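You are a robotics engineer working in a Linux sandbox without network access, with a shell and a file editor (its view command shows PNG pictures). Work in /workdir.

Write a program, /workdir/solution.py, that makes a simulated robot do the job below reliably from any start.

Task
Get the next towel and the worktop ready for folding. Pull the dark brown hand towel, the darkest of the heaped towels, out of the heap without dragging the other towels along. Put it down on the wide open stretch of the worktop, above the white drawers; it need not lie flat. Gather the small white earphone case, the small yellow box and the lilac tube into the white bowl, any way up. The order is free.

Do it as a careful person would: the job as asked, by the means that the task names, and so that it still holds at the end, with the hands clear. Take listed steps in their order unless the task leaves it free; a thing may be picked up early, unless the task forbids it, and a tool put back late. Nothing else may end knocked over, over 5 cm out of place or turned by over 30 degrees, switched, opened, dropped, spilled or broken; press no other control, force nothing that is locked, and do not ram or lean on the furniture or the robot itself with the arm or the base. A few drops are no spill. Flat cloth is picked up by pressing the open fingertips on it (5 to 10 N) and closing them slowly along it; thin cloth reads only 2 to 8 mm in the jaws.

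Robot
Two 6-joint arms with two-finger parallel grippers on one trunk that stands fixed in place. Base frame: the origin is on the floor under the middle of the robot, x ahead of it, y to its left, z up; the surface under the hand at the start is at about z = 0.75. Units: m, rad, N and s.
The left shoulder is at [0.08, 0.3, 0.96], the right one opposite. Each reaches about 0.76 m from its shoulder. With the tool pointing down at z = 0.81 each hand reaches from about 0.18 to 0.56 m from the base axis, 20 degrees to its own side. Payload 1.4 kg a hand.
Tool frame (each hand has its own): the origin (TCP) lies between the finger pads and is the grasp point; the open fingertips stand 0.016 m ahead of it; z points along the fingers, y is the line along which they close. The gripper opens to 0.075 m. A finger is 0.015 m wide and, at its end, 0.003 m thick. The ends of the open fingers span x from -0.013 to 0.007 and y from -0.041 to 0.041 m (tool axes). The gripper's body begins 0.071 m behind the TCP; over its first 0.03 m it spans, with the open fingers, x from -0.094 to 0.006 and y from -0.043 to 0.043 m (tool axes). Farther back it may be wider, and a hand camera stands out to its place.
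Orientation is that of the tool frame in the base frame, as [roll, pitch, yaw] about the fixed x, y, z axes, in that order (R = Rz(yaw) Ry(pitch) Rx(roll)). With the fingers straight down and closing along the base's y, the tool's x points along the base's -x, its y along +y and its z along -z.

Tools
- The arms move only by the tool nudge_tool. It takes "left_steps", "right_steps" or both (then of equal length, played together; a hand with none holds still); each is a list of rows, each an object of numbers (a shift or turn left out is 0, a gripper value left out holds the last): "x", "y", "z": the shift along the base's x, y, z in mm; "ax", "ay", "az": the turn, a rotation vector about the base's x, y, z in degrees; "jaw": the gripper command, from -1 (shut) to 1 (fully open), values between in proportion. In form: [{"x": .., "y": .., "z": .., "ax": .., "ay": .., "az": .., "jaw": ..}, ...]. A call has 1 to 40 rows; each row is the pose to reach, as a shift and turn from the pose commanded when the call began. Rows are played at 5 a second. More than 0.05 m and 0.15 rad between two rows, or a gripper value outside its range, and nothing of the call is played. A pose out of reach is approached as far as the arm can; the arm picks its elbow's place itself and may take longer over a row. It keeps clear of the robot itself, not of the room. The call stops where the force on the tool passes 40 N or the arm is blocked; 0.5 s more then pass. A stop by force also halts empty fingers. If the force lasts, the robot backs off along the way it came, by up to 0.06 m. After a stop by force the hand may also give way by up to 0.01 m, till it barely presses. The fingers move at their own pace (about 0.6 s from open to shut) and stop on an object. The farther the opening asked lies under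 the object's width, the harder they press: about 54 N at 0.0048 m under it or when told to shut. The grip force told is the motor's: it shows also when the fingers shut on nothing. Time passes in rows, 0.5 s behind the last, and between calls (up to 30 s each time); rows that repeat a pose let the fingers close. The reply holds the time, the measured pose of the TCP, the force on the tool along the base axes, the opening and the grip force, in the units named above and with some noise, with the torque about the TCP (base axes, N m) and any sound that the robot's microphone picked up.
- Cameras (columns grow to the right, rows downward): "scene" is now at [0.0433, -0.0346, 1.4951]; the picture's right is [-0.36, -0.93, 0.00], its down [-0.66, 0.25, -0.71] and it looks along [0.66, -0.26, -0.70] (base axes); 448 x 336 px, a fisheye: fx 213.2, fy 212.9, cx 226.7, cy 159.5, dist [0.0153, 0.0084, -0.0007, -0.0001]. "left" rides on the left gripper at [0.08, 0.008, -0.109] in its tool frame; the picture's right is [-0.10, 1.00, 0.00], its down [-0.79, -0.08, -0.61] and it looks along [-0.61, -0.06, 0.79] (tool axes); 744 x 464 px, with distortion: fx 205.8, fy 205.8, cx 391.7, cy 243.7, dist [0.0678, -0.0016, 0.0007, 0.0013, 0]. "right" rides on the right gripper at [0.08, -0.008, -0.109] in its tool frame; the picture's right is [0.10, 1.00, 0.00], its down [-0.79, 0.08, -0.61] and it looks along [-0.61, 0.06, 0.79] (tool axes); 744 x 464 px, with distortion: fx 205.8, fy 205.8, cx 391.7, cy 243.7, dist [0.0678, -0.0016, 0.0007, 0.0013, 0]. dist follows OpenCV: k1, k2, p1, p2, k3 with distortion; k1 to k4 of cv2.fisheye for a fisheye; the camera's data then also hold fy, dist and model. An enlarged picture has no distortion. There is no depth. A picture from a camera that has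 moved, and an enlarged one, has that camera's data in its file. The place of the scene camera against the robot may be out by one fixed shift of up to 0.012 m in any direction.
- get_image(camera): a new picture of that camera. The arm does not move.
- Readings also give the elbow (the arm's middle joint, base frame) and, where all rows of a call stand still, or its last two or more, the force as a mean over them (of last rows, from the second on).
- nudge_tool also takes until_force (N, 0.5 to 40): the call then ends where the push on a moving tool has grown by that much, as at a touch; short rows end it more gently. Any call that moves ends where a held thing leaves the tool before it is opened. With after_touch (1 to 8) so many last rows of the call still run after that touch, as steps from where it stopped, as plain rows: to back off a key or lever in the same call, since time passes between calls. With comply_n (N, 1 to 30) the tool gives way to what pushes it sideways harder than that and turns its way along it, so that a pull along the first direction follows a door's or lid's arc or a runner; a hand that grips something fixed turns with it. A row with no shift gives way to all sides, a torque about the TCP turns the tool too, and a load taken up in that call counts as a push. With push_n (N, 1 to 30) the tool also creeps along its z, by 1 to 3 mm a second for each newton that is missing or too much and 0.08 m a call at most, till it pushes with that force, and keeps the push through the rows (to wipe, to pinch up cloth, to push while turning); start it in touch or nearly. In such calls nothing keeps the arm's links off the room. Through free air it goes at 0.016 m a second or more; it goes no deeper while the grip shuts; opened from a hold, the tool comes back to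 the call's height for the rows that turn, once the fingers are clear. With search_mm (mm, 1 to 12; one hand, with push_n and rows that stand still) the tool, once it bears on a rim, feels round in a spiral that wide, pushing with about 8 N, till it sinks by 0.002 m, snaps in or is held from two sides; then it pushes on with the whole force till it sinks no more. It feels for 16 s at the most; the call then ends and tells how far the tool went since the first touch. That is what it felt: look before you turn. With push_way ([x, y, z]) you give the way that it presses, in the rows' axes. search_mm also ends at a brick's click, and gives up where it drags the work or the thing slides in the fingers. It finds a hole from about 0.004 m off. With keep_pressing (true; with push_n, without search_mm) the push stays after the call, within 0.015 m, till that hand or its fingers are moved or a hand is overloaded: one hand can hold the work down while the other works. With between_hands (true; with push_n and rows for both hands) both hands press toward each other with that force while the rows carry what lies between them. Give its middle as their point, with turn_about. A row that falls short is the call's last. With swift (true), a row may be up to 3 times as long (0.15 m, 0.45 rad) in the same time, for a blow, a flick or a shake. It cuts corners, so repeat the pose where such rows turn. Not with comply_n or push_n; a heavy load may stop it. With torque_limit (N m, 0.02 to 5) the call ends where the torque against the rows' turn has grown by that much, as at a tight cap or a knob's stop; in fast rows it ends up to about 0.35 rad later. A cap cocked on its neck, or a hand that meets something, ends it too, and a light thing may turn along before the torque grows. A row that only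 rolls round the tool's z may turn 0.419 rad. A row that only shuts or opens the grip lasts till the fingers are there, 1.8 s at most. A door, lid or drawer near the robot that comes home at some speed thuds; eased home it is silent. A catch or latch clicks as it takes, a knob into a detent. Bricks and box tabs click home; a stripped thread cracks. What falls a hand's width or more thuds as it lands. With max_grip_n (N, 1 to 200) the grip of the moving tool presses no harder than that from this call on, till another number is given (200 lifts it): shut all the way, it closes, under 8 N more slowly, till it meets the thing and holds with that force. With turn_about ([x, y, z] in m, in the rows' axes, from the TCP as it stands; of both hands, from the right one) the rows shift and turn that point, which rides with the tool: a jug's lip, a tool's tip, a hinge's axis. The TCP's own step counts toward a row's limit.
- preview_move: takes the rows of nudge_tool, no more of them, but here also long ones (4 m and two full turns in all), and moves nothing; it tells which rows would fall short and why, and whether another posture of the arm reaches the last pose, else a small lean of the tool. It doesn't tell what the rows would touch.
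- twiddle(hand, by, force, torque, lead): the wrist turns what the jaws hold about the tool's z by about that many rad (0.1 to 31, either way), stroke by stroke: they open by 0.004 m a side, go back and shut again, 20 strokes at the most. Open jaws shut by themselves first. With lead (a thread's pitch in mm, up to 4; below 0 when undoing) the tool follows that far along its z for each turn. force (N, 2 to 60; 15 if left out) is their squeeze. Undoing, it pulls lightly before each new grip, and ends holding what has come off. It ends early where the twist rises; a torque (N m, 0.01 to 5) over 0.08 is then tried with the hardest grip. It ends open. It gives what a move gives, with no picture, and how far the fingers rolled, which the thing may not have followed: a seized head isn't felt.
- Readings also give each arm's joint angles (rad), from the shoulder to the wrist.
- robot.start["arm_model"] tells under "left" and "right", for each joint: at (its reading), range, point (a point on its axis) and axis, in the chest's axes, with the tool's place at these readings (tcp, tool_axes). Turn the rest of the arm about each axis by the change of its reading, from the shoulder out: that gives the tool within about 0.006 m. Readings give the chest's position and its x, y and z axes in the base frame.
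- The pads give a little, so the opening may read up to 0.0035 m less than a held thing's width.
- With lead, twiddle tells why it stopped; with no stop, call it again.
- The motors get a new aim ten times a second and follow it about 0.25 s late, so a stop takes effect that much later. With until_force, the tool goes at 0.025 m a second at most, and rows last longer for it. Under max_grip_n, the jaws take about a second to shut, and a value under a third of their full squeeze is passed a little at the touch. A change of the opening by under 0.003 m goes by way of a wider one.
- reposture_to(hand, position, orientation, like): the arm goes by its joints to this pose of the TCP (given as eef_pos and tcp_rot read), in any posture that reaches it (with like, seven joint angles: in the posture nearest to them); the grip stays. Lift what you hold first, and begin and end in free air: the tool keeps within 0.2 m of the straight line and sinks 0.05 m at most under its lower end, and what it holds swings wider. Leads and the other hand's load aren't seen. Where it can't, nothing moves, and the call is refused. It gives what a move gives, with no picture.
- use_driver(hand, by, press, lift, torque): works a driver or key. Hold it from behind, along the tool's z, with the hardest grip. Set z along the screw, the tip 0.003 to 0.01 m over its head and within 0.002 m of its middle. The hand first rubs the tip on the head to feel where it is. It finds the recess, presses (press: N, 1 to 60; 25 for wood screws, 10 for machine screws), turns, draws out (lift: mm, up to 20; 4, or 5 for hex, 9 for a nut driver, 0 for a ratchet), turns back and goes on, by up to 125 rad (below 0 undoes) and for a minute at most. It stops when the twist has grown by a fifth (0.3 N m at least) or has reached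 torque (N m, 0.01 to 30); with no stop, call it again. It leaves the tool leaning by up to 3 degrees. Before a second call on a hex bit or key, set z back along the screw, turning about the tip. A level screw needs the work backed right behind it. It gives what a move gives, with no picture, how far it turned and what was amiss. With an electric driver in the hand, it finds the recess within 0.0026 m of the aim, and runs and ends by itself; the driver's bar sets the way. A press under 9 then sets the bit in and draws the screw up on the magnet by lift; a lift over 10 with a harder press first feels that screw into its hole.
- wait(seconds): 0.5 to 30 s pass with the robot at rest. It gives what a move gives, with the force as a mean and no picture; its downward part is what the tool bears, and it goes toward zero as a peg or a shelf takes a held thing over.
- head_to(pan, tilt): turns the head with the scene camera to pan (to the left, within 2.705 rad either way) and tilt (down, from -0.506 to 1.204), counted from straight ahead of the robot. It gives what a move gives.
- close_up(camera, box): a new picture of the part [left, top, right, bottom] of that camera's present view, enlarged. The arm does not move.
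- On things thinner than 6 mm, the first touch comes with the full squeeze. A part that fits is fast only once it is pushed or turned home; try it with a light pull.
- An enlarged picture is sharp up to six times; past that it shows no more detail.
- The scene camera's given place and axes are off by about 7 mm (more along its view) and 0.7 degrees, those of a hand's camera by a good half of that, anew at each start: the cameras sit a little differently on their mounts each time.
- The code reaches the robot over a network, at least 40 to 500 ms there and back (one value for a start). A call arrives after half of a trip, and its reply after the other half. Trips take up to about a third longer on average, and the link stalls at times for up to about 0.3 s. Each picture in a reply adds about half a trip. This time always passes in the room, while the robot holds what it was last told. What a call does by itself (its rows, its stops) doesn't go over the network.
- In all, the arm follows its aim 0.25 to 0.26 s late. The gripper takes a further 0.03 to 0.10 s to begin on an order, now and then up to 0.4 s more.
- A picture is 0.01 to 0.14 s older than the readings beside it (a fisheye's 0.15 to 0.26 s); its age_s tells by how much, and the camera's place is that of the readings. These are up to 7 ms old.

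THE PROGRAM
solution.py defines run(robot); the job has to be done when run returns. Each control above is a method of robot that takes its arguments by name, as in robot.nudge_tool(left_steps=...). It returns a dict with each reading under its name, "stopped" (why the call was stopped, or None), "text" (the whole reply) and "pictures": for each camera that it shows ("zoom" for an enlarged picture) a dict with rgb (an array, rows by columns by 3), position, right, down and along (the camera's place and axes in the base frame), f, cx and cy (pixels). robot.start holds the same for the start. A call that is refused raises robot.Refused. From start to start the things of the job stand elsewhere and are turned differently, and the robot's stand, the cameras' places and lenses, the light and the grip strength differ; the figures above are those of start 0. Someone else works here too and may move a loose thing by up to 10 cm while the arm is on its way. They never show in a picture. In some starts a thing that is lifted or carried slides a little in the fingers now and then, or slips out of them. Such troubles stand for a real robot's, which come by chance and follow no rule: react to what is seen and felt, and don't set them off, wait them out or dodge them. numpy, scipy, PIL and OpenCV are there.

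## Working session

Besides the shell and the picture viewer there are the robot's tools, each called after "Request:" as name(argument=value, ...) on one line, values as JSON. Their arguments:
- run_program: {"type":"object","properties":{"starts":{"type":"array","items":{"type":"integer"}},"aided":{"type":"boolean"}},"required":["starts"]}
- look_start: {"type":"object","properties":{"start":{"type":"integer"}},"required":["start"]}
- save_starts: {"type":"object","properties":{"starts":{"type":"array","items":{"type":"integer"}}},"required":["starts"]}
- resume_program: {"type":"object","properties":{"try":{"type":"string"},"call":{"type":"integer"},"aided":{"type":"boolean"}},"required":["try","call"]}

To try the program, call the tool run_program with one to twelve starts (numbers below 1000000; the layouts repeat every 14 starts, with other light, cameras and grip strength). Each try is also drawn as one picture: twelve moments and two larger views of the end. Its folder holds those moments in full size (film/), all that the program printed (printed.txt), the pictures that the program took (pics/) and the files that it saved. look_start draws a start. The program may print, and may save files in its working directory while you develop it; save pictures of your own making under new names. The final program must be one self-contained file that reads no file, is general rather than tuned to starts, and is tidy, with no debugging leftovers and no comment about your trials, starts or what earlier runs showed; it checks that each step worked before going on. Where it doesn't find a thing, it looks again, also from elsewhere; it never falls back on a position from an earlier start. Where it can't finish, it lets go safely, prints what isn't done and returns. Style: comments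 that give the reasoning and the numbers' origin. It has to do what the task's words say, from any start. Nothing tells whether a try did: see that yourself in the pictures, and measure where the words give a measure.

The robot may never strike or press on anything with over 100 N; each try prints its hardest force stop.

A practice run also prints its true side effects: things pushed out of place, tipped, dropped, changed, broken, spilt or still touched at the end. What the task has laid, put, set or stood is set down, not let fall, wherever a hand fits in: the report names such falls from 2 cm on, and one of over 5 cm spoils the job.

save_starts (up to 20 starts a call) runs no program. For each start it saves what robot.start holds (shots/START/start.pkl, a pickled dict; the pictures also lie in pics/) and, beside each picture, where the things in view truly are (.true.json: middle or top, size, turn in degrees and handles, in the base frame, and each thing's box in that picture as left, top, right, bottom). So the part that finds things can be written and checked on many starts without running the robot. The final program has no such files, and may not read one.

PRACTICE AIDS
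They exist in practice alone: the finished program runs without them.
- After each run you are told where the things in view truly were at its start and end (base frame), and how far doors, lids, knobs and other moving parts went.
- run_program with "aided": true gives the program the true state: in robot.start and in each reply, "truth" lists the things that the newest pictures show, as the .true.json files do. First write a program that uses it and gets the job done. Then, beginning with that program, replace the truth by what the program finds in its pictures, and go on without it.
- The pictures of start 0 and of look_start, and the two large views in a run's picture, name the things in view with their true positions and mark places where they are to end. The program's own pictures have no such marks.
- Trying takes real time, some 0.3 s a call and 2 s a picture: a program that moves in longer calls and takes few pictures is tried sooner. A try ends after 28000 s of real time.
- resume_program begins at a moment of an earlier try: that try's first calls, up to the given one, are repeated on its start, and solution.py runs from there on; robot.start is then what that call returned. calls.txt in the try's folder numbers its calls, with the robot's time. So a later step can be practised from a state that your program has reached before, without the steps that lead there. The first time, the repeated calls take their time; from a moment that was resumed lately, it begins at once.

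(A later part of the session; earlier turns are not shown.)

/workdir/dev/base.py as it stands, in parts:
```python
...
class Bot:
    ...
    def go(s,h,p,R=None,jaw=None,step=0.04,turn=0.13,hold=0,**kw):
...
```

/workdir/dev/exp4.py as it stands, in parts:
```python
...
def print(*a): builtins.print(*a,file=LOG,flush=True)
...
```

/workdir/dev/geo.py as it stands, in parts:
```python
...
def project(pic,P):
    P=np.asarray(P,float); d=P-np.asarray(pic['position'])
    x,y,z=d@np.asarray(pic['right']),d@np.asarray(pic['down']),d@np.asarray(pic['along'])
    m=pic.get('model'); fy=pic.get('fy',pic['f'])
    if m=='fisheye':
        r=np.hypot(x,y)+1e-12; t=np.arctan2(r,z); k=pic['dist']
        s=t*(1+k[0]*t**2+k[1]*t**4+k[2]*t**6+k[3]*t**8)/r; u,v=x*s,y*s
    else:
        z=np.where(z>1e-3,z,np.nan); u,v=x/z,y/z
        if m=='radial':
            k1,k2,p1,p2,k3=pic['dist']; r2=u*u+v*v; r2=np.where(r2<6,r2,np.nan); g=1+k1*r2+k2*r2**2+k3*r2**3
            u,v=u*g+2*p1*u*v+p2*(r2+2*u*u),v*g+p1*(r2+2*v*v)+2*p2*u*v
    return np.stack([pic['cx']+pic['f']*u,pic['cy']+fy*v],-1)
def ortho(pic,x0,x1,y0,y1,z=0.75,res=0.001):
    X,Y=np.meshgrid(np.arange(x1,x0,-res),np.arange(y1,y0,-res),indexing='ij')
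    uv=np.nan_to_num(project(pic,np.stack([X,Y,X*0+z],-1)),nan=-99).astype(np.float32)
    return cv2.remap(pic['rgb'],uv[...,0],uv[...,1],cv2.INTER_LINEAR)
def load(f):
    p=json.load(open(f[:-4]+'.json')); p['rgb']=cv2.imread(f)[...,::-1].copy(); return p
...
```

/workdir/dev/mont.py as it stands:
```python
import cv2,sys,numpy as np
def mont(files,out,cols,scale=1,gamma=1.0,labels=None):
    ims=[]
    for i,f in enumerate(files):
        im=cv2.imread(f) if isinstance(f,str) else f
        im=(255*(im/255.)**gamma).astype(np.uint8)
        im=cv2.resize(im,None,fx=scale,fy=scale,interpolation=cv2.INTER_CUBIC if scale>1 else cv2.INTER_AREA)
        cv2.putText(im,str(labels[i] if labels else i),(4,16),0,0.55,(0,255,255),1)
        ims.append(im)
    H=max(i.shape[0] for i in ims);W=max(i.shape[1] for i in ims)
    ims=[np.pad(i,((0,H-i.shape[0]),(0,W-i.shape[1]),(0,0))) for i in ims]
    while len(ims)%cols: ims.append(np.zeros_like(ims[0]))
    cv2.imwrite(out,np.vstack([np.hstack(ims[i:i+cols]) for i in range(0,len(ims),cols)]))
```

View /workdir/view/a.png

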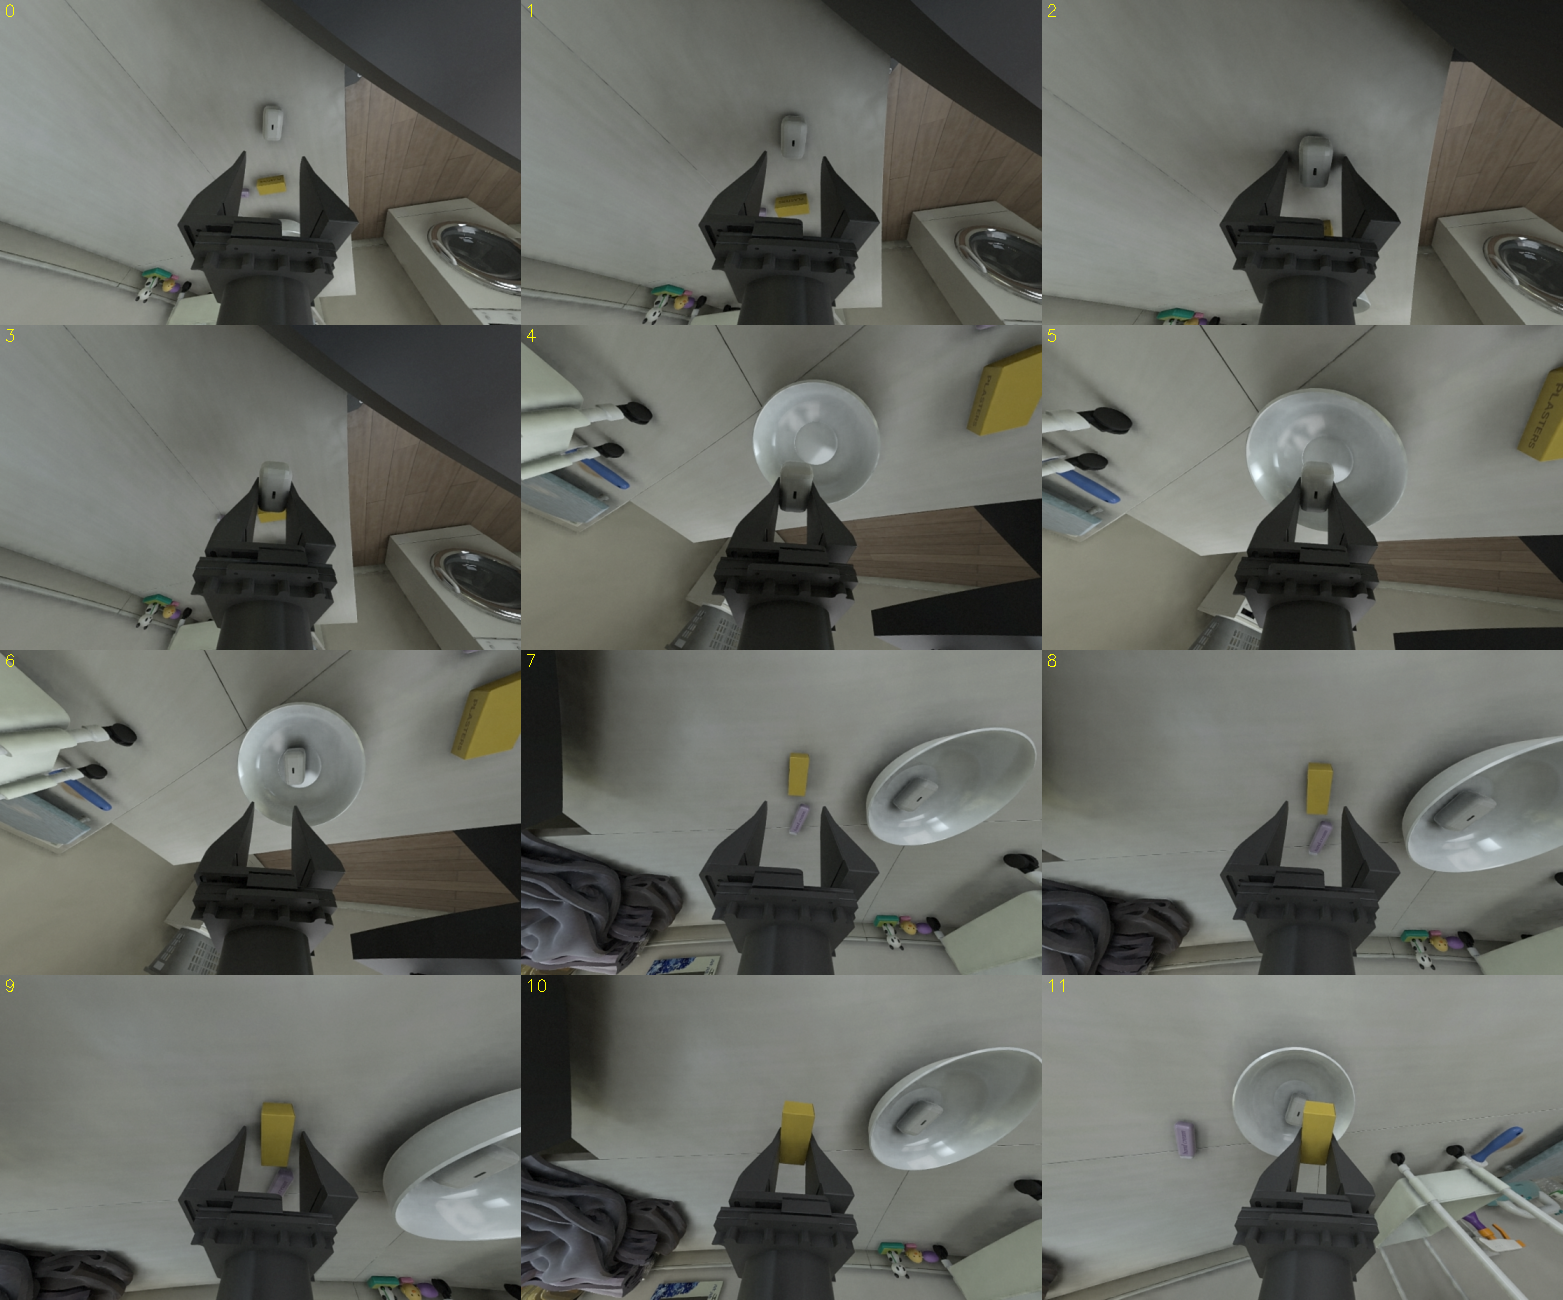

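```bash
cd /workdir; cat > dev/truth.py <<'E'
import json
def truth(s):
    T={}
    for c in ['scene','right','left']:
        for t in json.load(open(f'/workdir/shots/{s%14}/pics/000_{c}.true.json'))['things']:
            for k,n in(('case','earphone'),('box','yellow pl'),('tube','lilac hand'),('bowl','white bowl'),('top','folding top'),('towel','dark brown')):
                if n in t['name']: T[k]=t
    return T
E
python3 -c "
import sys,glob;sys.path.insert(0,'dev')
from geo import *
from truth import truth
from mont import mont
o=[];lab=[]
for s in [14,15,16,17,18,19,20,21,22,23,24,26]:
    c=truth(s)['case']['centre']; B=(c[0]-.07,c[0]+.07,c[1]-.07,c[1]+.07)
    d=f'runs/006_start{s}/pics/'
    fs=[d+'009_zoom.png']
    tl=[load(d+f'0{k}_zoom.png') for k in(10,11,12,13)]
    k=int(np.argmin([np.abs(project(p,c)-224).max() for p in tl])); fs.append(d+f'0{10+k}_zoom.png')
    fs+=sorted(glob.glob(d+'*right.png'))[1:3]
    for f in fs:
        im=ortho(load(f),*B,z=0.765,res=0.0008).astype(float)[:174,:174]; m=np.median(im.reshape(-1,3),0)
        o.append(np.clip((im/m-1)*300+128,0,255).astype(np.uint8)[...,::-1]); lab.append(s)
mont(o,'view/a.png',8,1,1,lab)
"
```

```text
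(no output)
```

View /workdir/view/a.png

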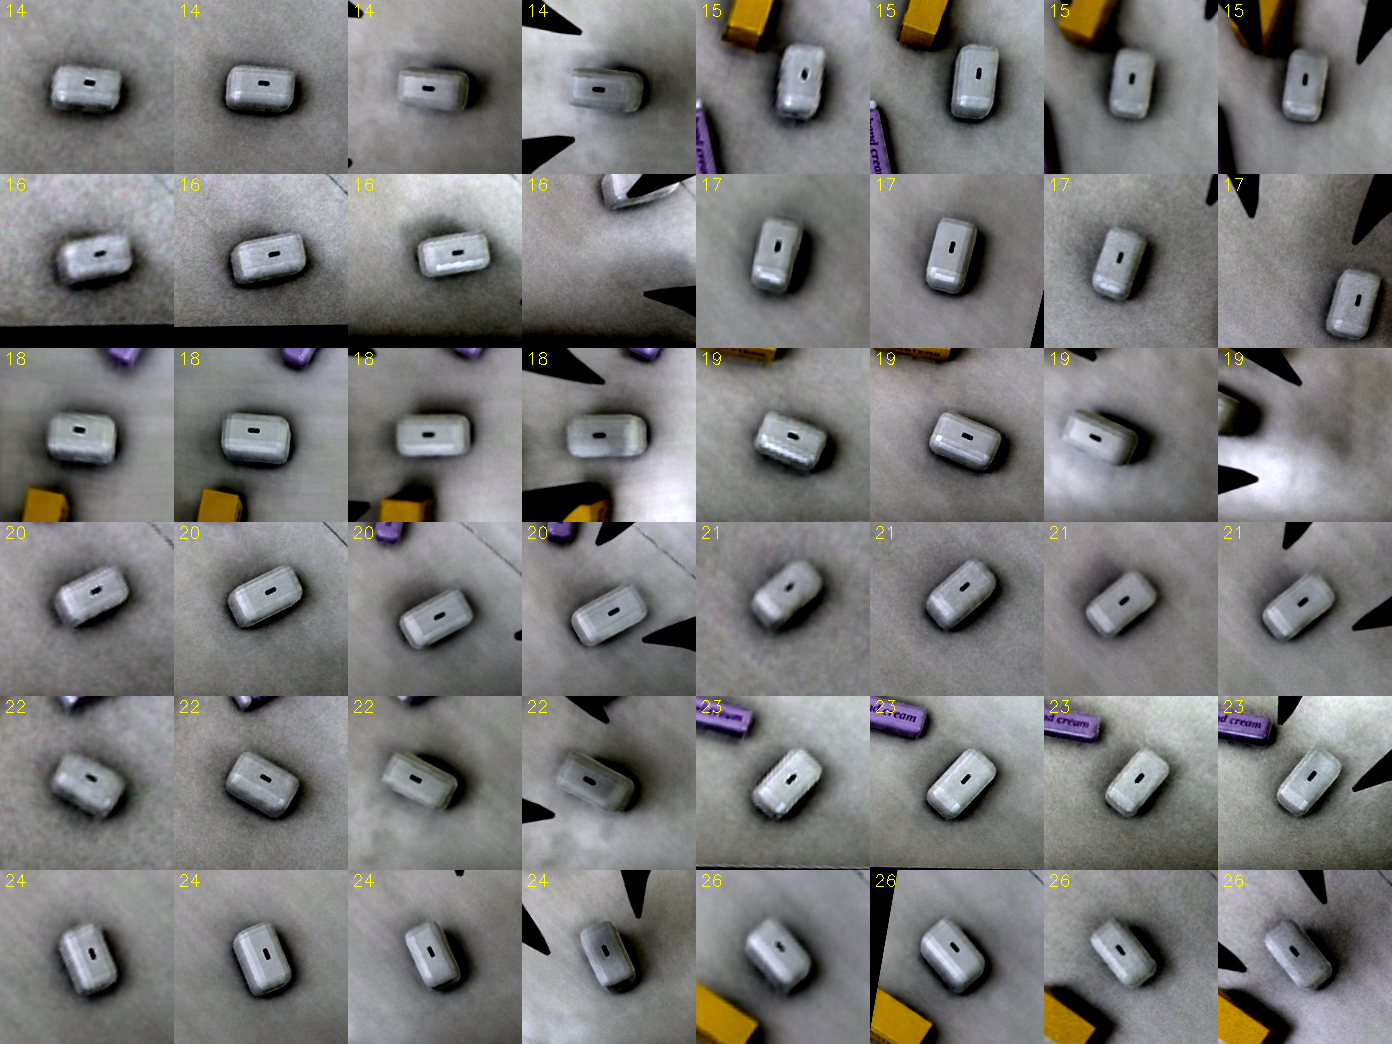

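```bash
cd /workdir; python3 -c "
import sys,glob;sys.path.insert(0,'dev')
from geo import *
from truth import truth
from mont import mont
o=[];lab=[]
for s in [14,15,16,17,18,19,20,21,22,23,24,26]:
    c=truth(s)['towel']['centre']; B=(c[0]-.24,c[0]+.2,c[1]-.2,c[1]+.24)
    d=f'runs/006_start{s}/pics/'
    p=load(d+'006_zoom.png')
    im=ortho(p,*B,z=0.765,res=0.0012).astype(float)[:366,:366]; m=np.median(im[:60,:60].reshape(-1,3),0) if s!=18 else np.median(im[100:160,:40].reshape(-1,3),0)
    im=cv2.GaussianBlur(im/m,(0,0),1.2); g=im.mean(2,keepdims=True)+1e-3
    o.append(np.clip(g**.7*(1+3*(im/g-1))*255,0,255).astype(np.uint8)[...,::-1]); lab.append(s)
mont(o,'view/a.png',4,1,1,lab)
"
```

```text
<string>:12: RuntimeWarning: divide by zero encountered in divide
<string>:12: RuntimeWarning: invalid value encountered in divide
<string>:13: RuntimeWarning: invalid value encountered in divide
<string>:13: RuntimeWarning: invalid value encountered in cast
```

View /workdir/view/a.png

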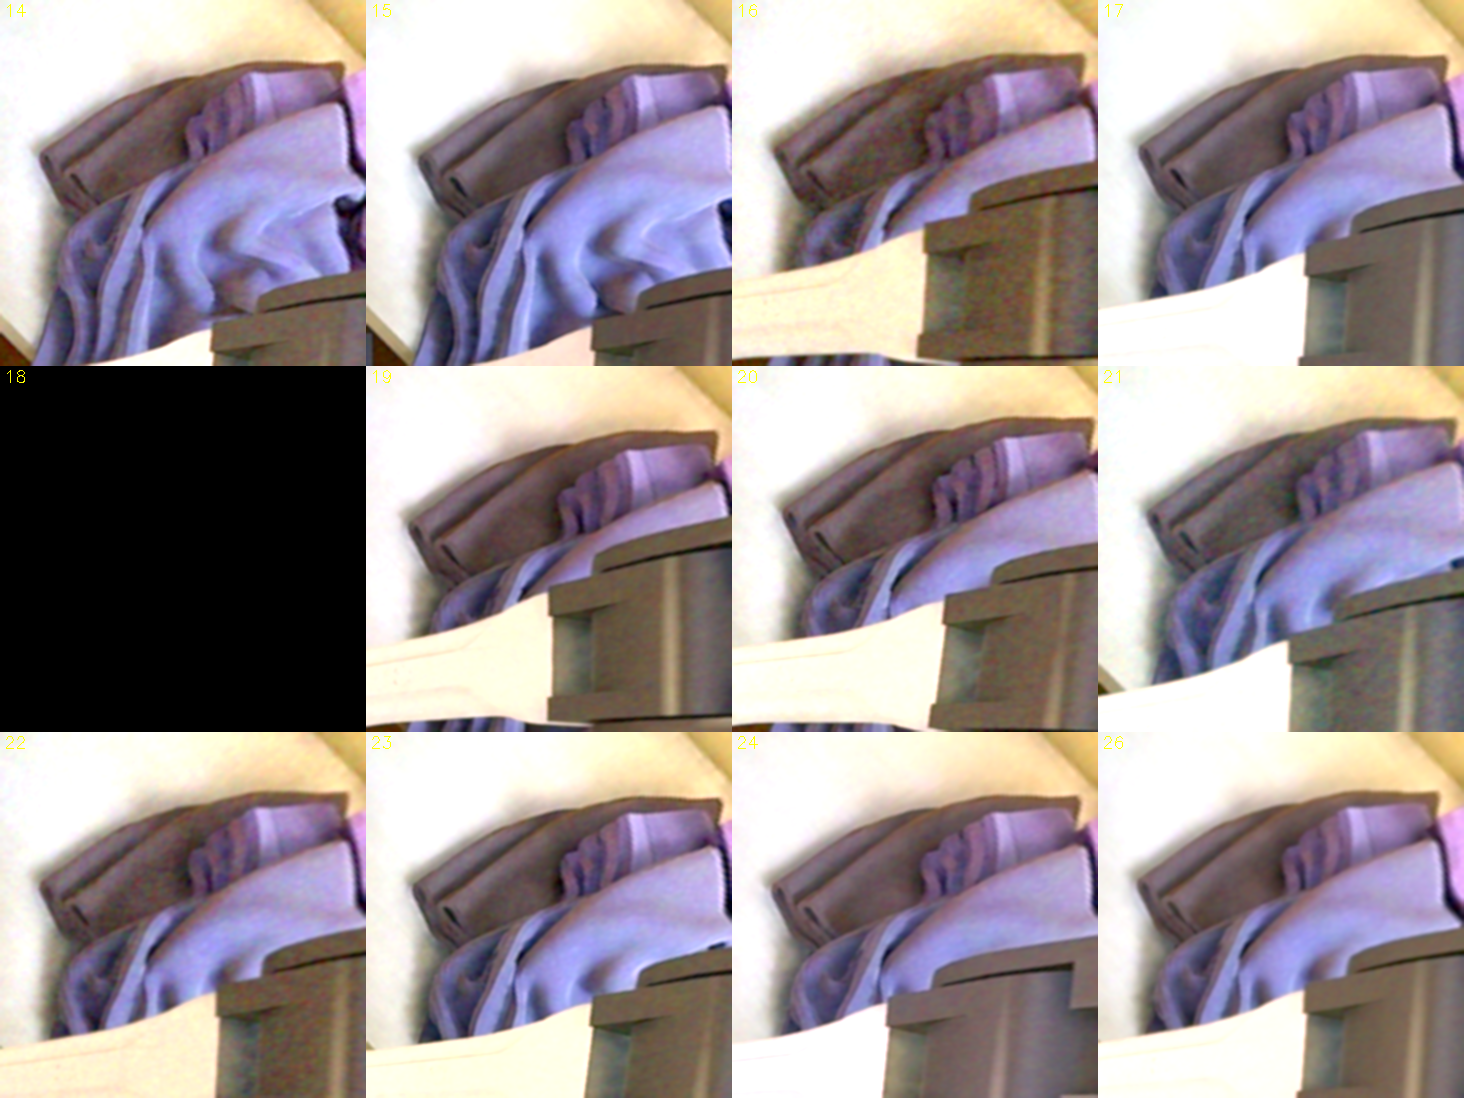

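```bash
cd /workdir; cat > dev/colours.py <<'E'
import sys,glob;sys.path.insert(0,'dev')
from geo import *
from truth import truth
def feat(im): 
    L=np.log(im+2.); return np.array([L.mean(-1),L[...,0]-L[...,1],L[...,2]-L[...,1]]).T
for s in [14,15,16,17,19,20,21,22,23,24,26]:
    T=truth(s); d=f'runs/006_start{s}/pics/'; out=f'{s}'
    p=load(d+'009_zoom.png'); c=T['top']['top']
    ref=np.median(ortho(p,c[0]-.2,c[0]+.1,c[1]-.15,c[1]+.15).reshape(-1,3),0); out+=f' table {ref}'
    c=T['tube']['centre']; im=cv2.GaussianBlur(ortho(p,c[0]-.04,c[0]+.04,c[1]-.04,c[1]+.04,z=.76).astype(float),(0,0),1.5).reshape(-1,3); F=feat(im)-feat(ref)
    out+=f' tube {np.median(F[np.argsort(-F[:,1]-F[:,2])[:900]],0).round(2)}'
    c=T['box']['centre']; im=cv2.GaussianBlur(ortho(p,c[0]-.04,c[0]+.04,c[1]-.04,c[1]+.04,z=.76).astype(float),(0,0),1.5).reshape(-1,3); F=feat(im)-feat(ref)
    out+=f' box {np.median(F[np.argsort(F[:,2])[:1300]],0).round(2)}'
    p=load(d+'006_zoom.png'); c=np.array(T['towel']['centre'])
    def at(dx,dy,r=.012): return np.mean(ortho(p,c[0]+dx-r,c[0]+dx+r,c[1]+dy-r,c[1]+dy+r,z=.765).reshape(-1,3),0)
    ref=at(.05,.28,.04)
    out+=f' brown {(feat(at(.01,.085))-feat(ref)).round(2)} slate {(feat(at(-.075,.115))-feat(ref)).round(2)} {(feat(at(-.04,.02))-feat(ref)).round(2)} mauve {(feat(at(.06,-.035))-feat(ref)).round(2)}'
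    print(out)
E
python3 dev/colours.py
```

```text
14 table [115. 112. 107.] tube [-0.18  0.09  0.21] box [-0.34  0.16 -0.93] brown [-1.44  0.07  0.  ] slate [-1.52  0.03  0.13] [-0.64  0.04  0.12] mauve [-1.16  0.09  0.12]
15 table [105. 107. 103.] tube [-0.28  0.1   0.2 ] box [-0.42  0.15 -0.96] brown [-1.21  0.03  0.04] slate [-1.12  0.01  0.11] [-1.19  0.03  0.12] mauve [-1.33  0.07  0.11]
16 table [103. 100.  92.] tube [-0.21  0.1   0.19] box [-0.39  0.16 -0.99] brown [-1.51  0.06 -0.02] slate [-1.37  0.01  0.11] [-1.14  0.05  0.08] mauve [-1.43  0.08  0.09]
17 table [115. 119. 117.] tube [-0.16  0.09  0.2 ] box [-0.41  0.15 -0.93] brown [-1.38  0.05  0.03] slate [-1.47 -0.01  0.13] [-0.71  0.04  0.12] mauve [-1.18  0.08  0.13]
19 table [89. 90. 85.] tube [-0.14  0.1   0.22] box [-0.37  0.17 -0.99] brown [-1.44  0.07  0.02] slate [-1.27  0.02  0.11] [-1.28  0.04  0.12] mauve [-1.4   0.08  0.12]
20 table [102. 103.  98.] tube [-0.18  0.11  0.21] box [-0.39  0.17 -0.97] brown [-1.46  0.05  0.01] slate [-1.12  0.01  0.11] [-1.22  0.04  0.1 ] mauve [-1.24  0.09  0.12]
21 table [108. 116. 114.] tube [-0.15  0.09  0.2 ] box [-0.28  0.15 -0.89] brown [-1.44  0.03  0.01] slate [-1.2   0.    0.13] [-0.94  0.04  0.12] mauve [-1.25  0.06  0.11]
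22 table [104. 103.  99.] tube [-0.23  0.1   0.2 ] box [-0.37  0.16 -0.98] brown [-1.45  0.07  0.02] slate [-1.52  0.01  0.13] [-0.91  0.05  0.1 ] mauve [-1.24  0.07  0.13]
23 table [ 99. 102.  98.] tube [-0.26  0.11  0.19] box [-0.36  0.16 -0.98] brown [-1.35  0.05  0.03] slate [-1.27 -0.    0.12] [-1.13  0.06  0.1 ] mauve [-1.24  0.07  0.13]
24 table [138. 140. 136.] tube [-0.12  0.09  0.19] box [-0.33  0.15 -0.9 ] brown [-1.38  0.05  0.02] slate [-1.35  0.01  0.12] [-1.12  0.05  0.1 ] mauve [-1.25  0.08  0.12]
26 table [112. 113. 106.] tube [-0.16  0.1   0.19] box [-0.32  0.16 -0.91] brown [-1.37  0.07  0.02] slate [-1.56  0.02  0.12] [-0.63  0.03  0.11] mauve [-1.06  0.08  0.11]
```

```bash
cd /workdir; mkdir -p src; cat > src/10_head.py <<'E'
"""Clear the worktop into the white bowl, then lay the dark brown towel on it.

The small things go first, because they lie where the towel is to go.  The head
camera finds everything roughly; the hand camera then aims the fingers, since
the hand truly sits up to 6 degrees off its readings.  Units: m, rad, N.
"""
from collections import namedtuple

import cv2
import numpy as np
from scipy import ndimage
from scipy.spatial.transform import Rotation

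TABLE = 0.75                                  # height of the worktop (given)
UP = np.array([0.0, 0.0, 1.0])

# Sizes are length, width and height as the things lie; "corner" rounds the outline.
Kind = namedtuple("Kind", "name length width height corner")
CASE = Kind("white earphone case", 0.052, 0.031, 0.027, 0.007)
BOX = Kind("yellow box", 0.060, 0.028, 0.026, 0.001)
TUBE = Kind("lilac tube", 0.075, 0.021, 0.016, 0.004)
KINDS = (CASE, BOX, TUBE)
TUBE_CAP = 0.009                              # the tube's white end, which is not lilac

# The bowl: radius of the rim and of the flat floor, their heights over the worktop.
RIM_RADIUS, RIM_HEIGHT = 0.084, 0.061
FLOOR_RADIUS, FLOOR_HEIGHT = 0.036, 0.007

# A thing as seen: its middle (x, y), the heading of its length, the quality of the match.
Seen = namedtuple("Seen", "xy yaw score")


class Trouble(Exception):
    """A step could not be done; the message says which."""


def rot(axis, angle):
    return Rotation.from_rotvec(np.asarray(axis, float) * angle).as_matrix()


def rot_x(a):
    c, s = np.cos(a), np.sin(a)
    return np.array([[1, 0, 0], [0, c, -s], [0, s, c]])


def rot_y(a):
    c, s = np.cos(a), np.sin(a)
    return np.array([[c, 0, s], [0, 1, 0], [-s, 0, c]])


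def rot_z(a):
    c, s = np.cos(a), np.sin(a)
    return np.array([[c, -s, 0], [s, c, 0], [0, 0, 1]])


def turn_between(first, second):
    """The rotation vector, in base axes, that takes one orientation to another."""
    return Rotation.from_matrix(second @ first.T).as_rotvec()


def direction(angle):
    return np.array([np.cos(angle), np.sin(angle)])


def heading(vector):
    return np.arctan2(vector[1], vector[0])


def half_turn(angle):
    """An angle between two lines (not arrows), within 90 degrees either way."""
    return (angle + np.pi / 2) % np.pi - np.pi / 2


def at(xy, z):
    return np.array([xy[0], xy[1], z])


def length(vector):
    return np.linalg.norm(vector, axis=-1)


E
cat > src/20_see.py <<'E'
# ------------------------------------------------------------------ pictures

def project(pic, points):
    """Pixel (column, row) of base-frame points; NaN where the lens cannot see them."""
    rays = np.asarray(points, float) - pic["position"]
    x, y, z = (rays @ np.asarray(pic[axis]) for axis in ("right", "down", "along"))
    if pic.get("model") == "fisheye":
        off_axis = np.hypot(x, y) + 1e-12
        angle = np.arctan2(off_axis, z)
        bent = angle * (1 + sum(k * angle ** (2 * i + 2) for i, k in enumerate(pic["dist"])))
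        u, v = x * bent / off_axis, y * bent / off_axis
    else:
        # Past 68 degrees off the axis the distortion polynomial no longer holds.
        z = np.where(np.hypot(x, y) < 2.5 * z, z, np.nan)
        u, v = x / z, y / z
        if "dist" in pic:
            k1, k2, p1, p2, k3 = pic["dist"]
            r2 = u * u + v * v
            gain = 1 + r2 * (k1 + r2 * (k2 + r2 * k3))
            u, v = (u * gain + 2 * p1 * u * v + p2 * (r2 + 2 * u * u),
                    v * gain + 2 * p2 * u * v + p1 * (r2 + 2 * v * v))
    return np.stack([pic["cx"] + pic["f"] * u, pic["cy"] + pic.get("fy", pic["f"]) * v], -1)


def blur(image, cells):
    return cv2.GaussianBlur(image.astype(np.float32), (0, 0), cells)


def disc(cells):
    size = 2 * max(1, int(round(cells))) + 1
    return cv2.getStructuringElement(cv2.MORPH_ELLIPSE, (size, size))


def grow(mask, cells):
    return cv2.dilate(mask.astype(np.uint8), disc(cells)) > 0


def shrink(mask, cells):
    return ~grow(~mask, cells)


class Plan:
    """A picture laid onto a level plane: a square map, rows along x, columns along y.

    light, red and blue are logarithms relative to the worktop's own colour (red
    and blue against green), which takes out exposure and colour cast.
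    """

    def __init__(self, pic, centre, half, z, cell):
        self.eye, self.z, self.cell = np.asarray(pic["position"]), z, cell
        steps = np.arange(-round(half / cell), round(half / cell) + 1) * cell
        self.xy = np.stack(np.meshgrid(steps, steps, indexing="ij"), -1) + centre
        points = np.dstack([self.xy, np.full(self.xy.shape[:2], z)])
        pixels = np.nan_to_num(project(pic, points) - 0.5, nan=-9).astype(np.float32)
        rows, columns = pic["rgb"].shape[:2]
        self.seen = np.all((pixels >= 1) & (pixels <= (columns - 2, rows - 2)), -1)
        rgb = cv2.remap(blur(pic["rgb"], 0.6), pixels[..., 0], pixels[..., 1], cv2.INTER_LINEAR)
        logs = np.log(rgb + 2)
        self.light = logs.mean(-1)
        self.red, self.blue = logs[..., 0] - logs[..., 1], logs[..., 2] - logs[..., 1]
        # The worktop is the commonest of the bright surfaces in any map made here.
        if self.seen.any():
            bright = self.seen & (self.light > np.percentile(self.light[self.seen], 90) - 0.5)
            for layer in (self.light, self.red, self.blue):
                layer -= np.median(layer[bright])

    def index(self, xy):
        """Row and column of base-frame places, as fractions."""
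        return (np.asarray(xy) - self.xy[0, 0]) / self.cell

    def sample(self, layer, xy):
        places = np.moveaxis(self.index(xy), -1, 0)
        return ndimage.map_coordinates(np.asarray(layer, np.float32), places, order=1)

    def cast(self, points):
        """Where points in space show in this map."""
        rays = points - self.eye
        return self.eye[:2] + rays[..., :2] * (self.z - self.eye[2]) / rays[..., 2:]

    def smooth(self, layer, metres):
        return blur(layer, metres / self.cell)

    def dark(self):
        """Fingers, towels and gaps: under half as bright as the worktop."""
        return self.smooth(self.light, 0.001) < -0.7

    def yellow(self):
        """0 to 1.  The box has blue -0.95 and red 0.16; the wooden floor blue -0.2."""
        return np.clip((-self.smooth(self.blue, 0.001) - 0.3) / 0.3, 0, 1) * (self.light > -1.3)

    def lilac(self):
        """0 to 1.  The tube has red 0.10, blue 0.20 and light -0.2; the towels are darker."""
        tint = self.smooth(self.red + self.blue, 0.0015)
        bluish = self.smooth(self.blue, 0.0015) > 0.03
        return np.clip((tint - 0.08) / 0.14, 0, 1) * bluish * ~self.dark()

    def edges(self, layer, faint, ignore=None):
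        """Rise of a layer along x and y, levelled to about 1 where it beats `faint` a mm.

        Levelling makes a faint edge all round count for more than a strong bit of one.
        """
        rise = np.stack(np.gradient(self.smooth(layer, 0.0012), self.cell * 1000))
        rise /= np.sqrt((rise ** 2).sum(0) + faint ** 2)
        blind = ~self.seen if ignore is None else ~self.seen | ignore
        return rise * ~grow(blind, 0.002 / self.cell)


def footprint(long, wide, corner):
    """The outline of a rounded rectangle about the origin, its length along x."""
    return np.array([np.sign(direction(quarter + np.pi / 4)) * (long / 2 - corner, wide / 2 - corner)
                     + corner * direction(quarter + part)
                     for quarter in np.arange(4) * np.pi / 2 for part in (0, np.pi / 4, np.pi / 2)])


def rim_points(outline, count=48):
    """Evenly spaced points on a convex outline, and the inward normal at each."""
    ring = cv2.convexHull(outline.astype(np.float32), clockwise=False)[:, 0].astype(float)
    ring = np.vstack([ring, ring[:1]])
    way = np.r_[0, np.cumsum(length(np.diff(ring, axis=0)))]
    marks = np.linspace(0, way[-1], count, endpoint=False)
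    points = np.stack([np.interp(marks, way, ring[:, i]) for i in (0, 1)], -1)
    along = np.roll(points, -1, 0) - np.roll(points, 1, 0)
    return points, along[:, ::-1] * (-1, 1) / length(along)[:, None]


def match_outline(plan, edges, outline, slack):
    """For each cell: how well edges that rise inward follow the outline moved there."""
    points, inward = rim_points(outline, 96)
    reach = int(np.abs(points).max() / plan.cell + 3 * slack / plan.cell) + 2
    cells = points / plan.cell + reach
    low = np.floor(cells).astype(int)
    total = 0
    for axis in (0, 1):
        kernel = np.zeros((2 * reach + 1, 2 * reach + 1), np.float32)
        for corner in ((0, 0), (0, 1), (1, 0), (1, 1)):
            share = np.prod(1 - np.abs(cells - low - corner), axis=1)
            np.add.at(kernel, tuple((low + corner).T), share * inward[:, axis] / len(points))
        if slack:
            kernel = plan.smooth(kernel, slack)
        total = total + cv2.filter2D(edges[axis], -1, kernel, borderType=cv2.BORDER_CONSTANT)
    return total


def peaks(plan, score, allowed, apart, count):
    """The best few local maxima of a score, as cell indices."""
    score = np.where(allowed, score, -1).astype(np.float32)
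    tops = np.argwhere((score == cv2.dilate(score, disc(apart / plan.cell))) & (score > 0))
    return sorted(map(tuple, tops), key=lambda cell: -score[cell])[:count]


def thing_edges(plan, kind):
    """Each thing has its own cue; the white case only the contact shadow round it."""
    if kind is CASE:
        others = plan.dark() | grow(plan.yellow() + plan.lilac() > 0.5, 0.001 / plan.cell)
        return plan.edges(plan.light, 0.012, others)
    return plan.edges(plan.yellow() if kind is BOX else plan.lilac(), 0.06)


def fit_thing(pic, kind, near, floor):
    """Fit the thing's solid outline, as this camera would see it, within 15 mm of a guess."""
    plan = Plan(pic, near, 0.085, floor + kind.height / 2, 0.001)
    edges = thing_edges(plan, kind)
    base = footprint(kind.length - TUBE_CAP * (kind is TUBE), kind.width, kind.corner)
    # Rounded things show less of their height than a sharp box does.
    heights = (floor + kind.corner / 2, floor + kind.height - kind.corner / 2)
    close = length(plan.xy - near) < 0.015

    def fit(yaw):
        flat = base @ rot_z(yaw)[:2, :2].T + near
        solid = np.vstack([np.c_[flat, np.full(len(flat), z)] for z in heights])
        outline = plan.cast(solid) - near
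        score = np.where(close, match_outline(plan, edges, outline, 0), -1)
        best = np.unravel_index(score.argmax(), score.shape)
        return score[best], yaw, plan.xy[best], outline

    rough = max((fit(yaw) for yaw in np.radians(np.arange(0, 180, 12))), key=lambda f: f[0])
    _, yaw, xy, outline = max((fit(rough[1] + d) for d in np.radians((-6, -3, 0, 3, 6))),
                              key=lambda f: f[0])
    # A real thing has edges on every side, so its weakest third counts for half.
    points, inward = rim_points(outline)
    support = np.max([sum(plan.sample(edges[i], xy + points + out * inward) * inward[:, i]
                          for i in (0, 1)) for out in (-0.0015, 0, 0.0015)], axis=0)
    thirds = ndimage.uniform_filter1d(support, len(support) // 3, mode="wrap")
    return Seen(xy, yaw, (support.mean() + thirds.min()) / 2)


def thing_candidates(pic, kind, centre, half, allowed=None, floor=TABLE, count=3):
    """The likeliest places of a small thing within a square, best first."""
    plan = Plan(pic, centre, half + 0.04, floor + kind.height / 2, 0.0015)
    edges = thing_edges(plan, kind)
    base = footprint(kind.length - TUBE_CAP * (kind is TUBE) + 0.002, kind.width + 0.004, kind.corner)
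    score = np.max([match_outline(plan, edges, base @ rot_z(yaw)[:2, :2].T, 0.002)
                    for yaw in np.radians(np.arange(0, 180, 15))], axis=0)
    where = plan.seen & (np.abs(plan.xy - centre).max(-1) <= half)
    if allowed is not None:
        where &= allowed(plan.xy)
    fits = [fit_thing(pic, kind, plan.xy[cell], floor) for cell in peaks(plan, score, where, 0.02, count)]
    return sorted(fits, key=lambda seen: -seen.score)


def bowl_candidate(pic, centre, half):
    """The best circle of the rim's size that is brighter than what lies outside it."""
    plan = Plan(pic, centre, half + RIM_RADIUS + 0.02, TABLE + RIM_HEIGHT, 0.0015)
    edges = plan.edges(plan.light, 0.012, plan.dark() | (plan.yellow() > 0.5))
    circle = direction(np.linspace(0, 2 * np.pi, 64, endpoint=False)).T
    where = plan.seen & (np.abs(plan.xy - centre).max(-1) <= half)
    found = []
    # The camera's height and tilt are a little off, so the rim may look 6 % smaller or larger.
    for radius in RIM_RADIUS * np.linspace(0.94, 1.06, 9):
        score = np.where(where, match_outline(plan, edges, radius * circle, 0.001), -1)
        best = np.unravel_index(score.argmax(), score.shape)
        found.append(Seen(plan.xy[best], radius, score[best]))
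    return max(found, key=lambda seen: seen.score)


E
cat > dev/test_see.py <<'E'
import sys,glob,time;sys.path.insert(0,'dev')
from geo import load
from truth import truth
exec(open('src/10_head.py').read()+open('src/20_see.py').read())
K={'case':CASE,'box':BOX,'tube':TUBE}
def show(k,c,t):
    ty=np.radians(t['yaw']+(0 if k=='case' else 90))
    good=[s for s in c if length(s.xy-t['centre'][:2])<.04]; bad=[s for s in c if length(s.xy-t['centre'][:2])>=.04]
    g=good[0] if good else None
    return f" |{k} "+(f"{g.score:.2f} {length(g.xy-t['centre'][:2])*1000:2.0f}mm {np.degrees(half_turn(g.yaw-ty)):3.0f}" if g else '---- ---- ---')+f" f{max([s.score for s in bad]+[0]):.2f}"
for s in [14,15,16,17,18,19,20,21,22,23,24,26]:
    T=truth(s); d=f'runs/006_start{s}/pics/'; t0=time.time()
    p=load(d+'009_zoom.png'); b=bowl_candidate(p,np.array([.5,0]),.4)
    out=f"{s} bowl {b.score:.2f} {length(b.xy-T['bowl']['centre'][:2])*1000:2.0f}mm r{b.yaw:.3f}"
    for k in K: out+=show(k,thing_candidates(p,K[k],np.array([.45,0]),.4,lambda xy:length(xy-b.xy)>.08,count=5),T[k])
    print(out,round(time.time()-t0,1))
    out='   hand'
    for f in sorted(glob.glob(d+'*right.png'))[1:3]:
        out+=show('case',thing_candidates(load(f),CASE,np.array(T['case']['centre'][:2]),.12),T['case'])
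    print(out)
E
python3 dev/test_see.py
```

```text
14 bowl 0.85  2mm r0.087 |case 0.81  1mm   1 f0.56 |box 0.94  1mm   1 f0.00 |tube 0.94  3mm   0 f0.00 2.8
   hand |case ---- ---- --- f0.39 |case ---- ---- --- f0.55
15 bowl 0.91 13mm r0.085 |case 0.91 15mm   0 f0.67 |box 0.95 16mm   1 f0.00 |tube 0.95 13mm  -0 f0.00 2.8
   hand |case 0.64  5mm   0 f0.44 |case 0.37  4mm  -3 f0.48
16 bowl 0.90  5mm r0.087 |case ---- ---- --- f0.77 |box 0.96  1mm   1 f0.00 |tube 0.93  4mm   3 f0.00 2.8
   hand |case 0.87 15mm  -1 f0.44 |case 0.48 31mm   8 f0.51
17 bowl 0.84 10mm r0.087 |case ---- ---- --- f0.67 |box 0.95  4mm   0 f0.00 |tube 0.94  7mm  -1 f0.00 2.8
   hand |case 0.73 13mm  -7 f0.30 |case ---- ---- --- f0.95
18 bowl 0.79  9mm r0.087 |case 0.93  4mm   1 f0.59 |box 0.96  7mm  -1 f0.00 |tube 0.93  6mm  -1 f0.02 2.8
   hand |case 0.95  3mm   7 f0.41 |case 0.93  2mm   7 f0.51
19 bowl 0.88  9mm r0.085 |case ---- ---- --- f0.75 |box 0.95  7mm   2 f0.00 |tube 0.93 11mm   0 f0.00 2.8
   hand |case ---- ---- --- f0.51 |case 0.52 33mm -42 f0.56
20 bowl 0.88 14mm r0.088 |case ---- ---- --- f0.63 |box 0.95 13mm   0 f0.00 |tube 0.95  9mm  -1 f0.00 2.8
   hand |case 0.95  7mm   1 f0.54 |case 0.91  4mm   1 f0.44
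21 bowl 0.88 12mm r0.087 |case 0.85 13mm  -2 f0.64 |box 0.92 14mm   1 f0.00 |tube 0.93 17mm   1 f0.00 2.8
   hand |case 0.93 10mm  -5 f0.39 |case 0.90  7mm  -5 f0.45
22 bowl 0.92  5mm r0.088 |case 0.85  1mm   3 f0.74 |box 0.96  2mm  -2 f0.00 |tube 0.92  7mm   0 f0.00 2.9
   hand |case ---- ---- --- f0.36 |case 0.38 38mm  24 f0.48
23 bowl 0.89  7mm r0.087 |case ---- ---- --- f0.64 |box 0.96  4mm  -3 f0.00 |tube 0.95  7mm  -2 f0.00 2.8
   hand |case ---- ---- --- f0.48 |case 0.47 39mm   0 f0.49
24 bowl 0.90  1mm r0.087 |case 0.85  2mm   1 f0.66 |box 0.95  1mm   1 f0.00 |tube 0.93  1mm   1 f0.00 3.1
   hand |case ---- ---- --- f0.44 |case ---- ---- --- f0.53
26 bowl 0.83  4mm r0.087 |case 0.77  4mm   1 f0.67 |box 0.94  3mm  -0 f0.00 |tube 0.93  7mm  -1 f0.00 3.0
   hand |case 0.41 19mm -71 f0.41 |case 0.37 19mm -86 f0.38
```

```bash
cd /workdir; cat > dev/v1.py <<'E'
import sys,glob,time;sys.path.insert(0,'dev')
from geo import load
from truth import truth
from mont import mont
exec(open('src/10_head.py').read()+open('src/20_see.py').read())
o=[]
for s in [14,16,19,22,24,26]:
    T=truth(s); d=f'runs/006_start{s}/pics/'
    for f in [d+'009_zoom.png']+sorted(glob.glob(d+'*right.png'))[1:3]:
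        pl=Plan(load(f),np.array(T['case']['centre'][:2]),.06,.7635,.001); e=thing_edges(pl,CASE)
        g=np.clip(128+pl.light*300,0,255).astype(np.uint8); o.append(np.dstack([g]*3))
        o.append(cv2.cvtColor(np.dstack([(np.arctan2(e[0],e[1])%(2*np.pi))*90/np.pi,np.full(g.shape,255),np.hypot(*e)*255]).astype(np.uint8),cv2.COLOR_HSV2BGR))
mont(o,'view/a.png',6,1.7,1)
E
python3 dev/v1.py
```

```text
(no output)
```

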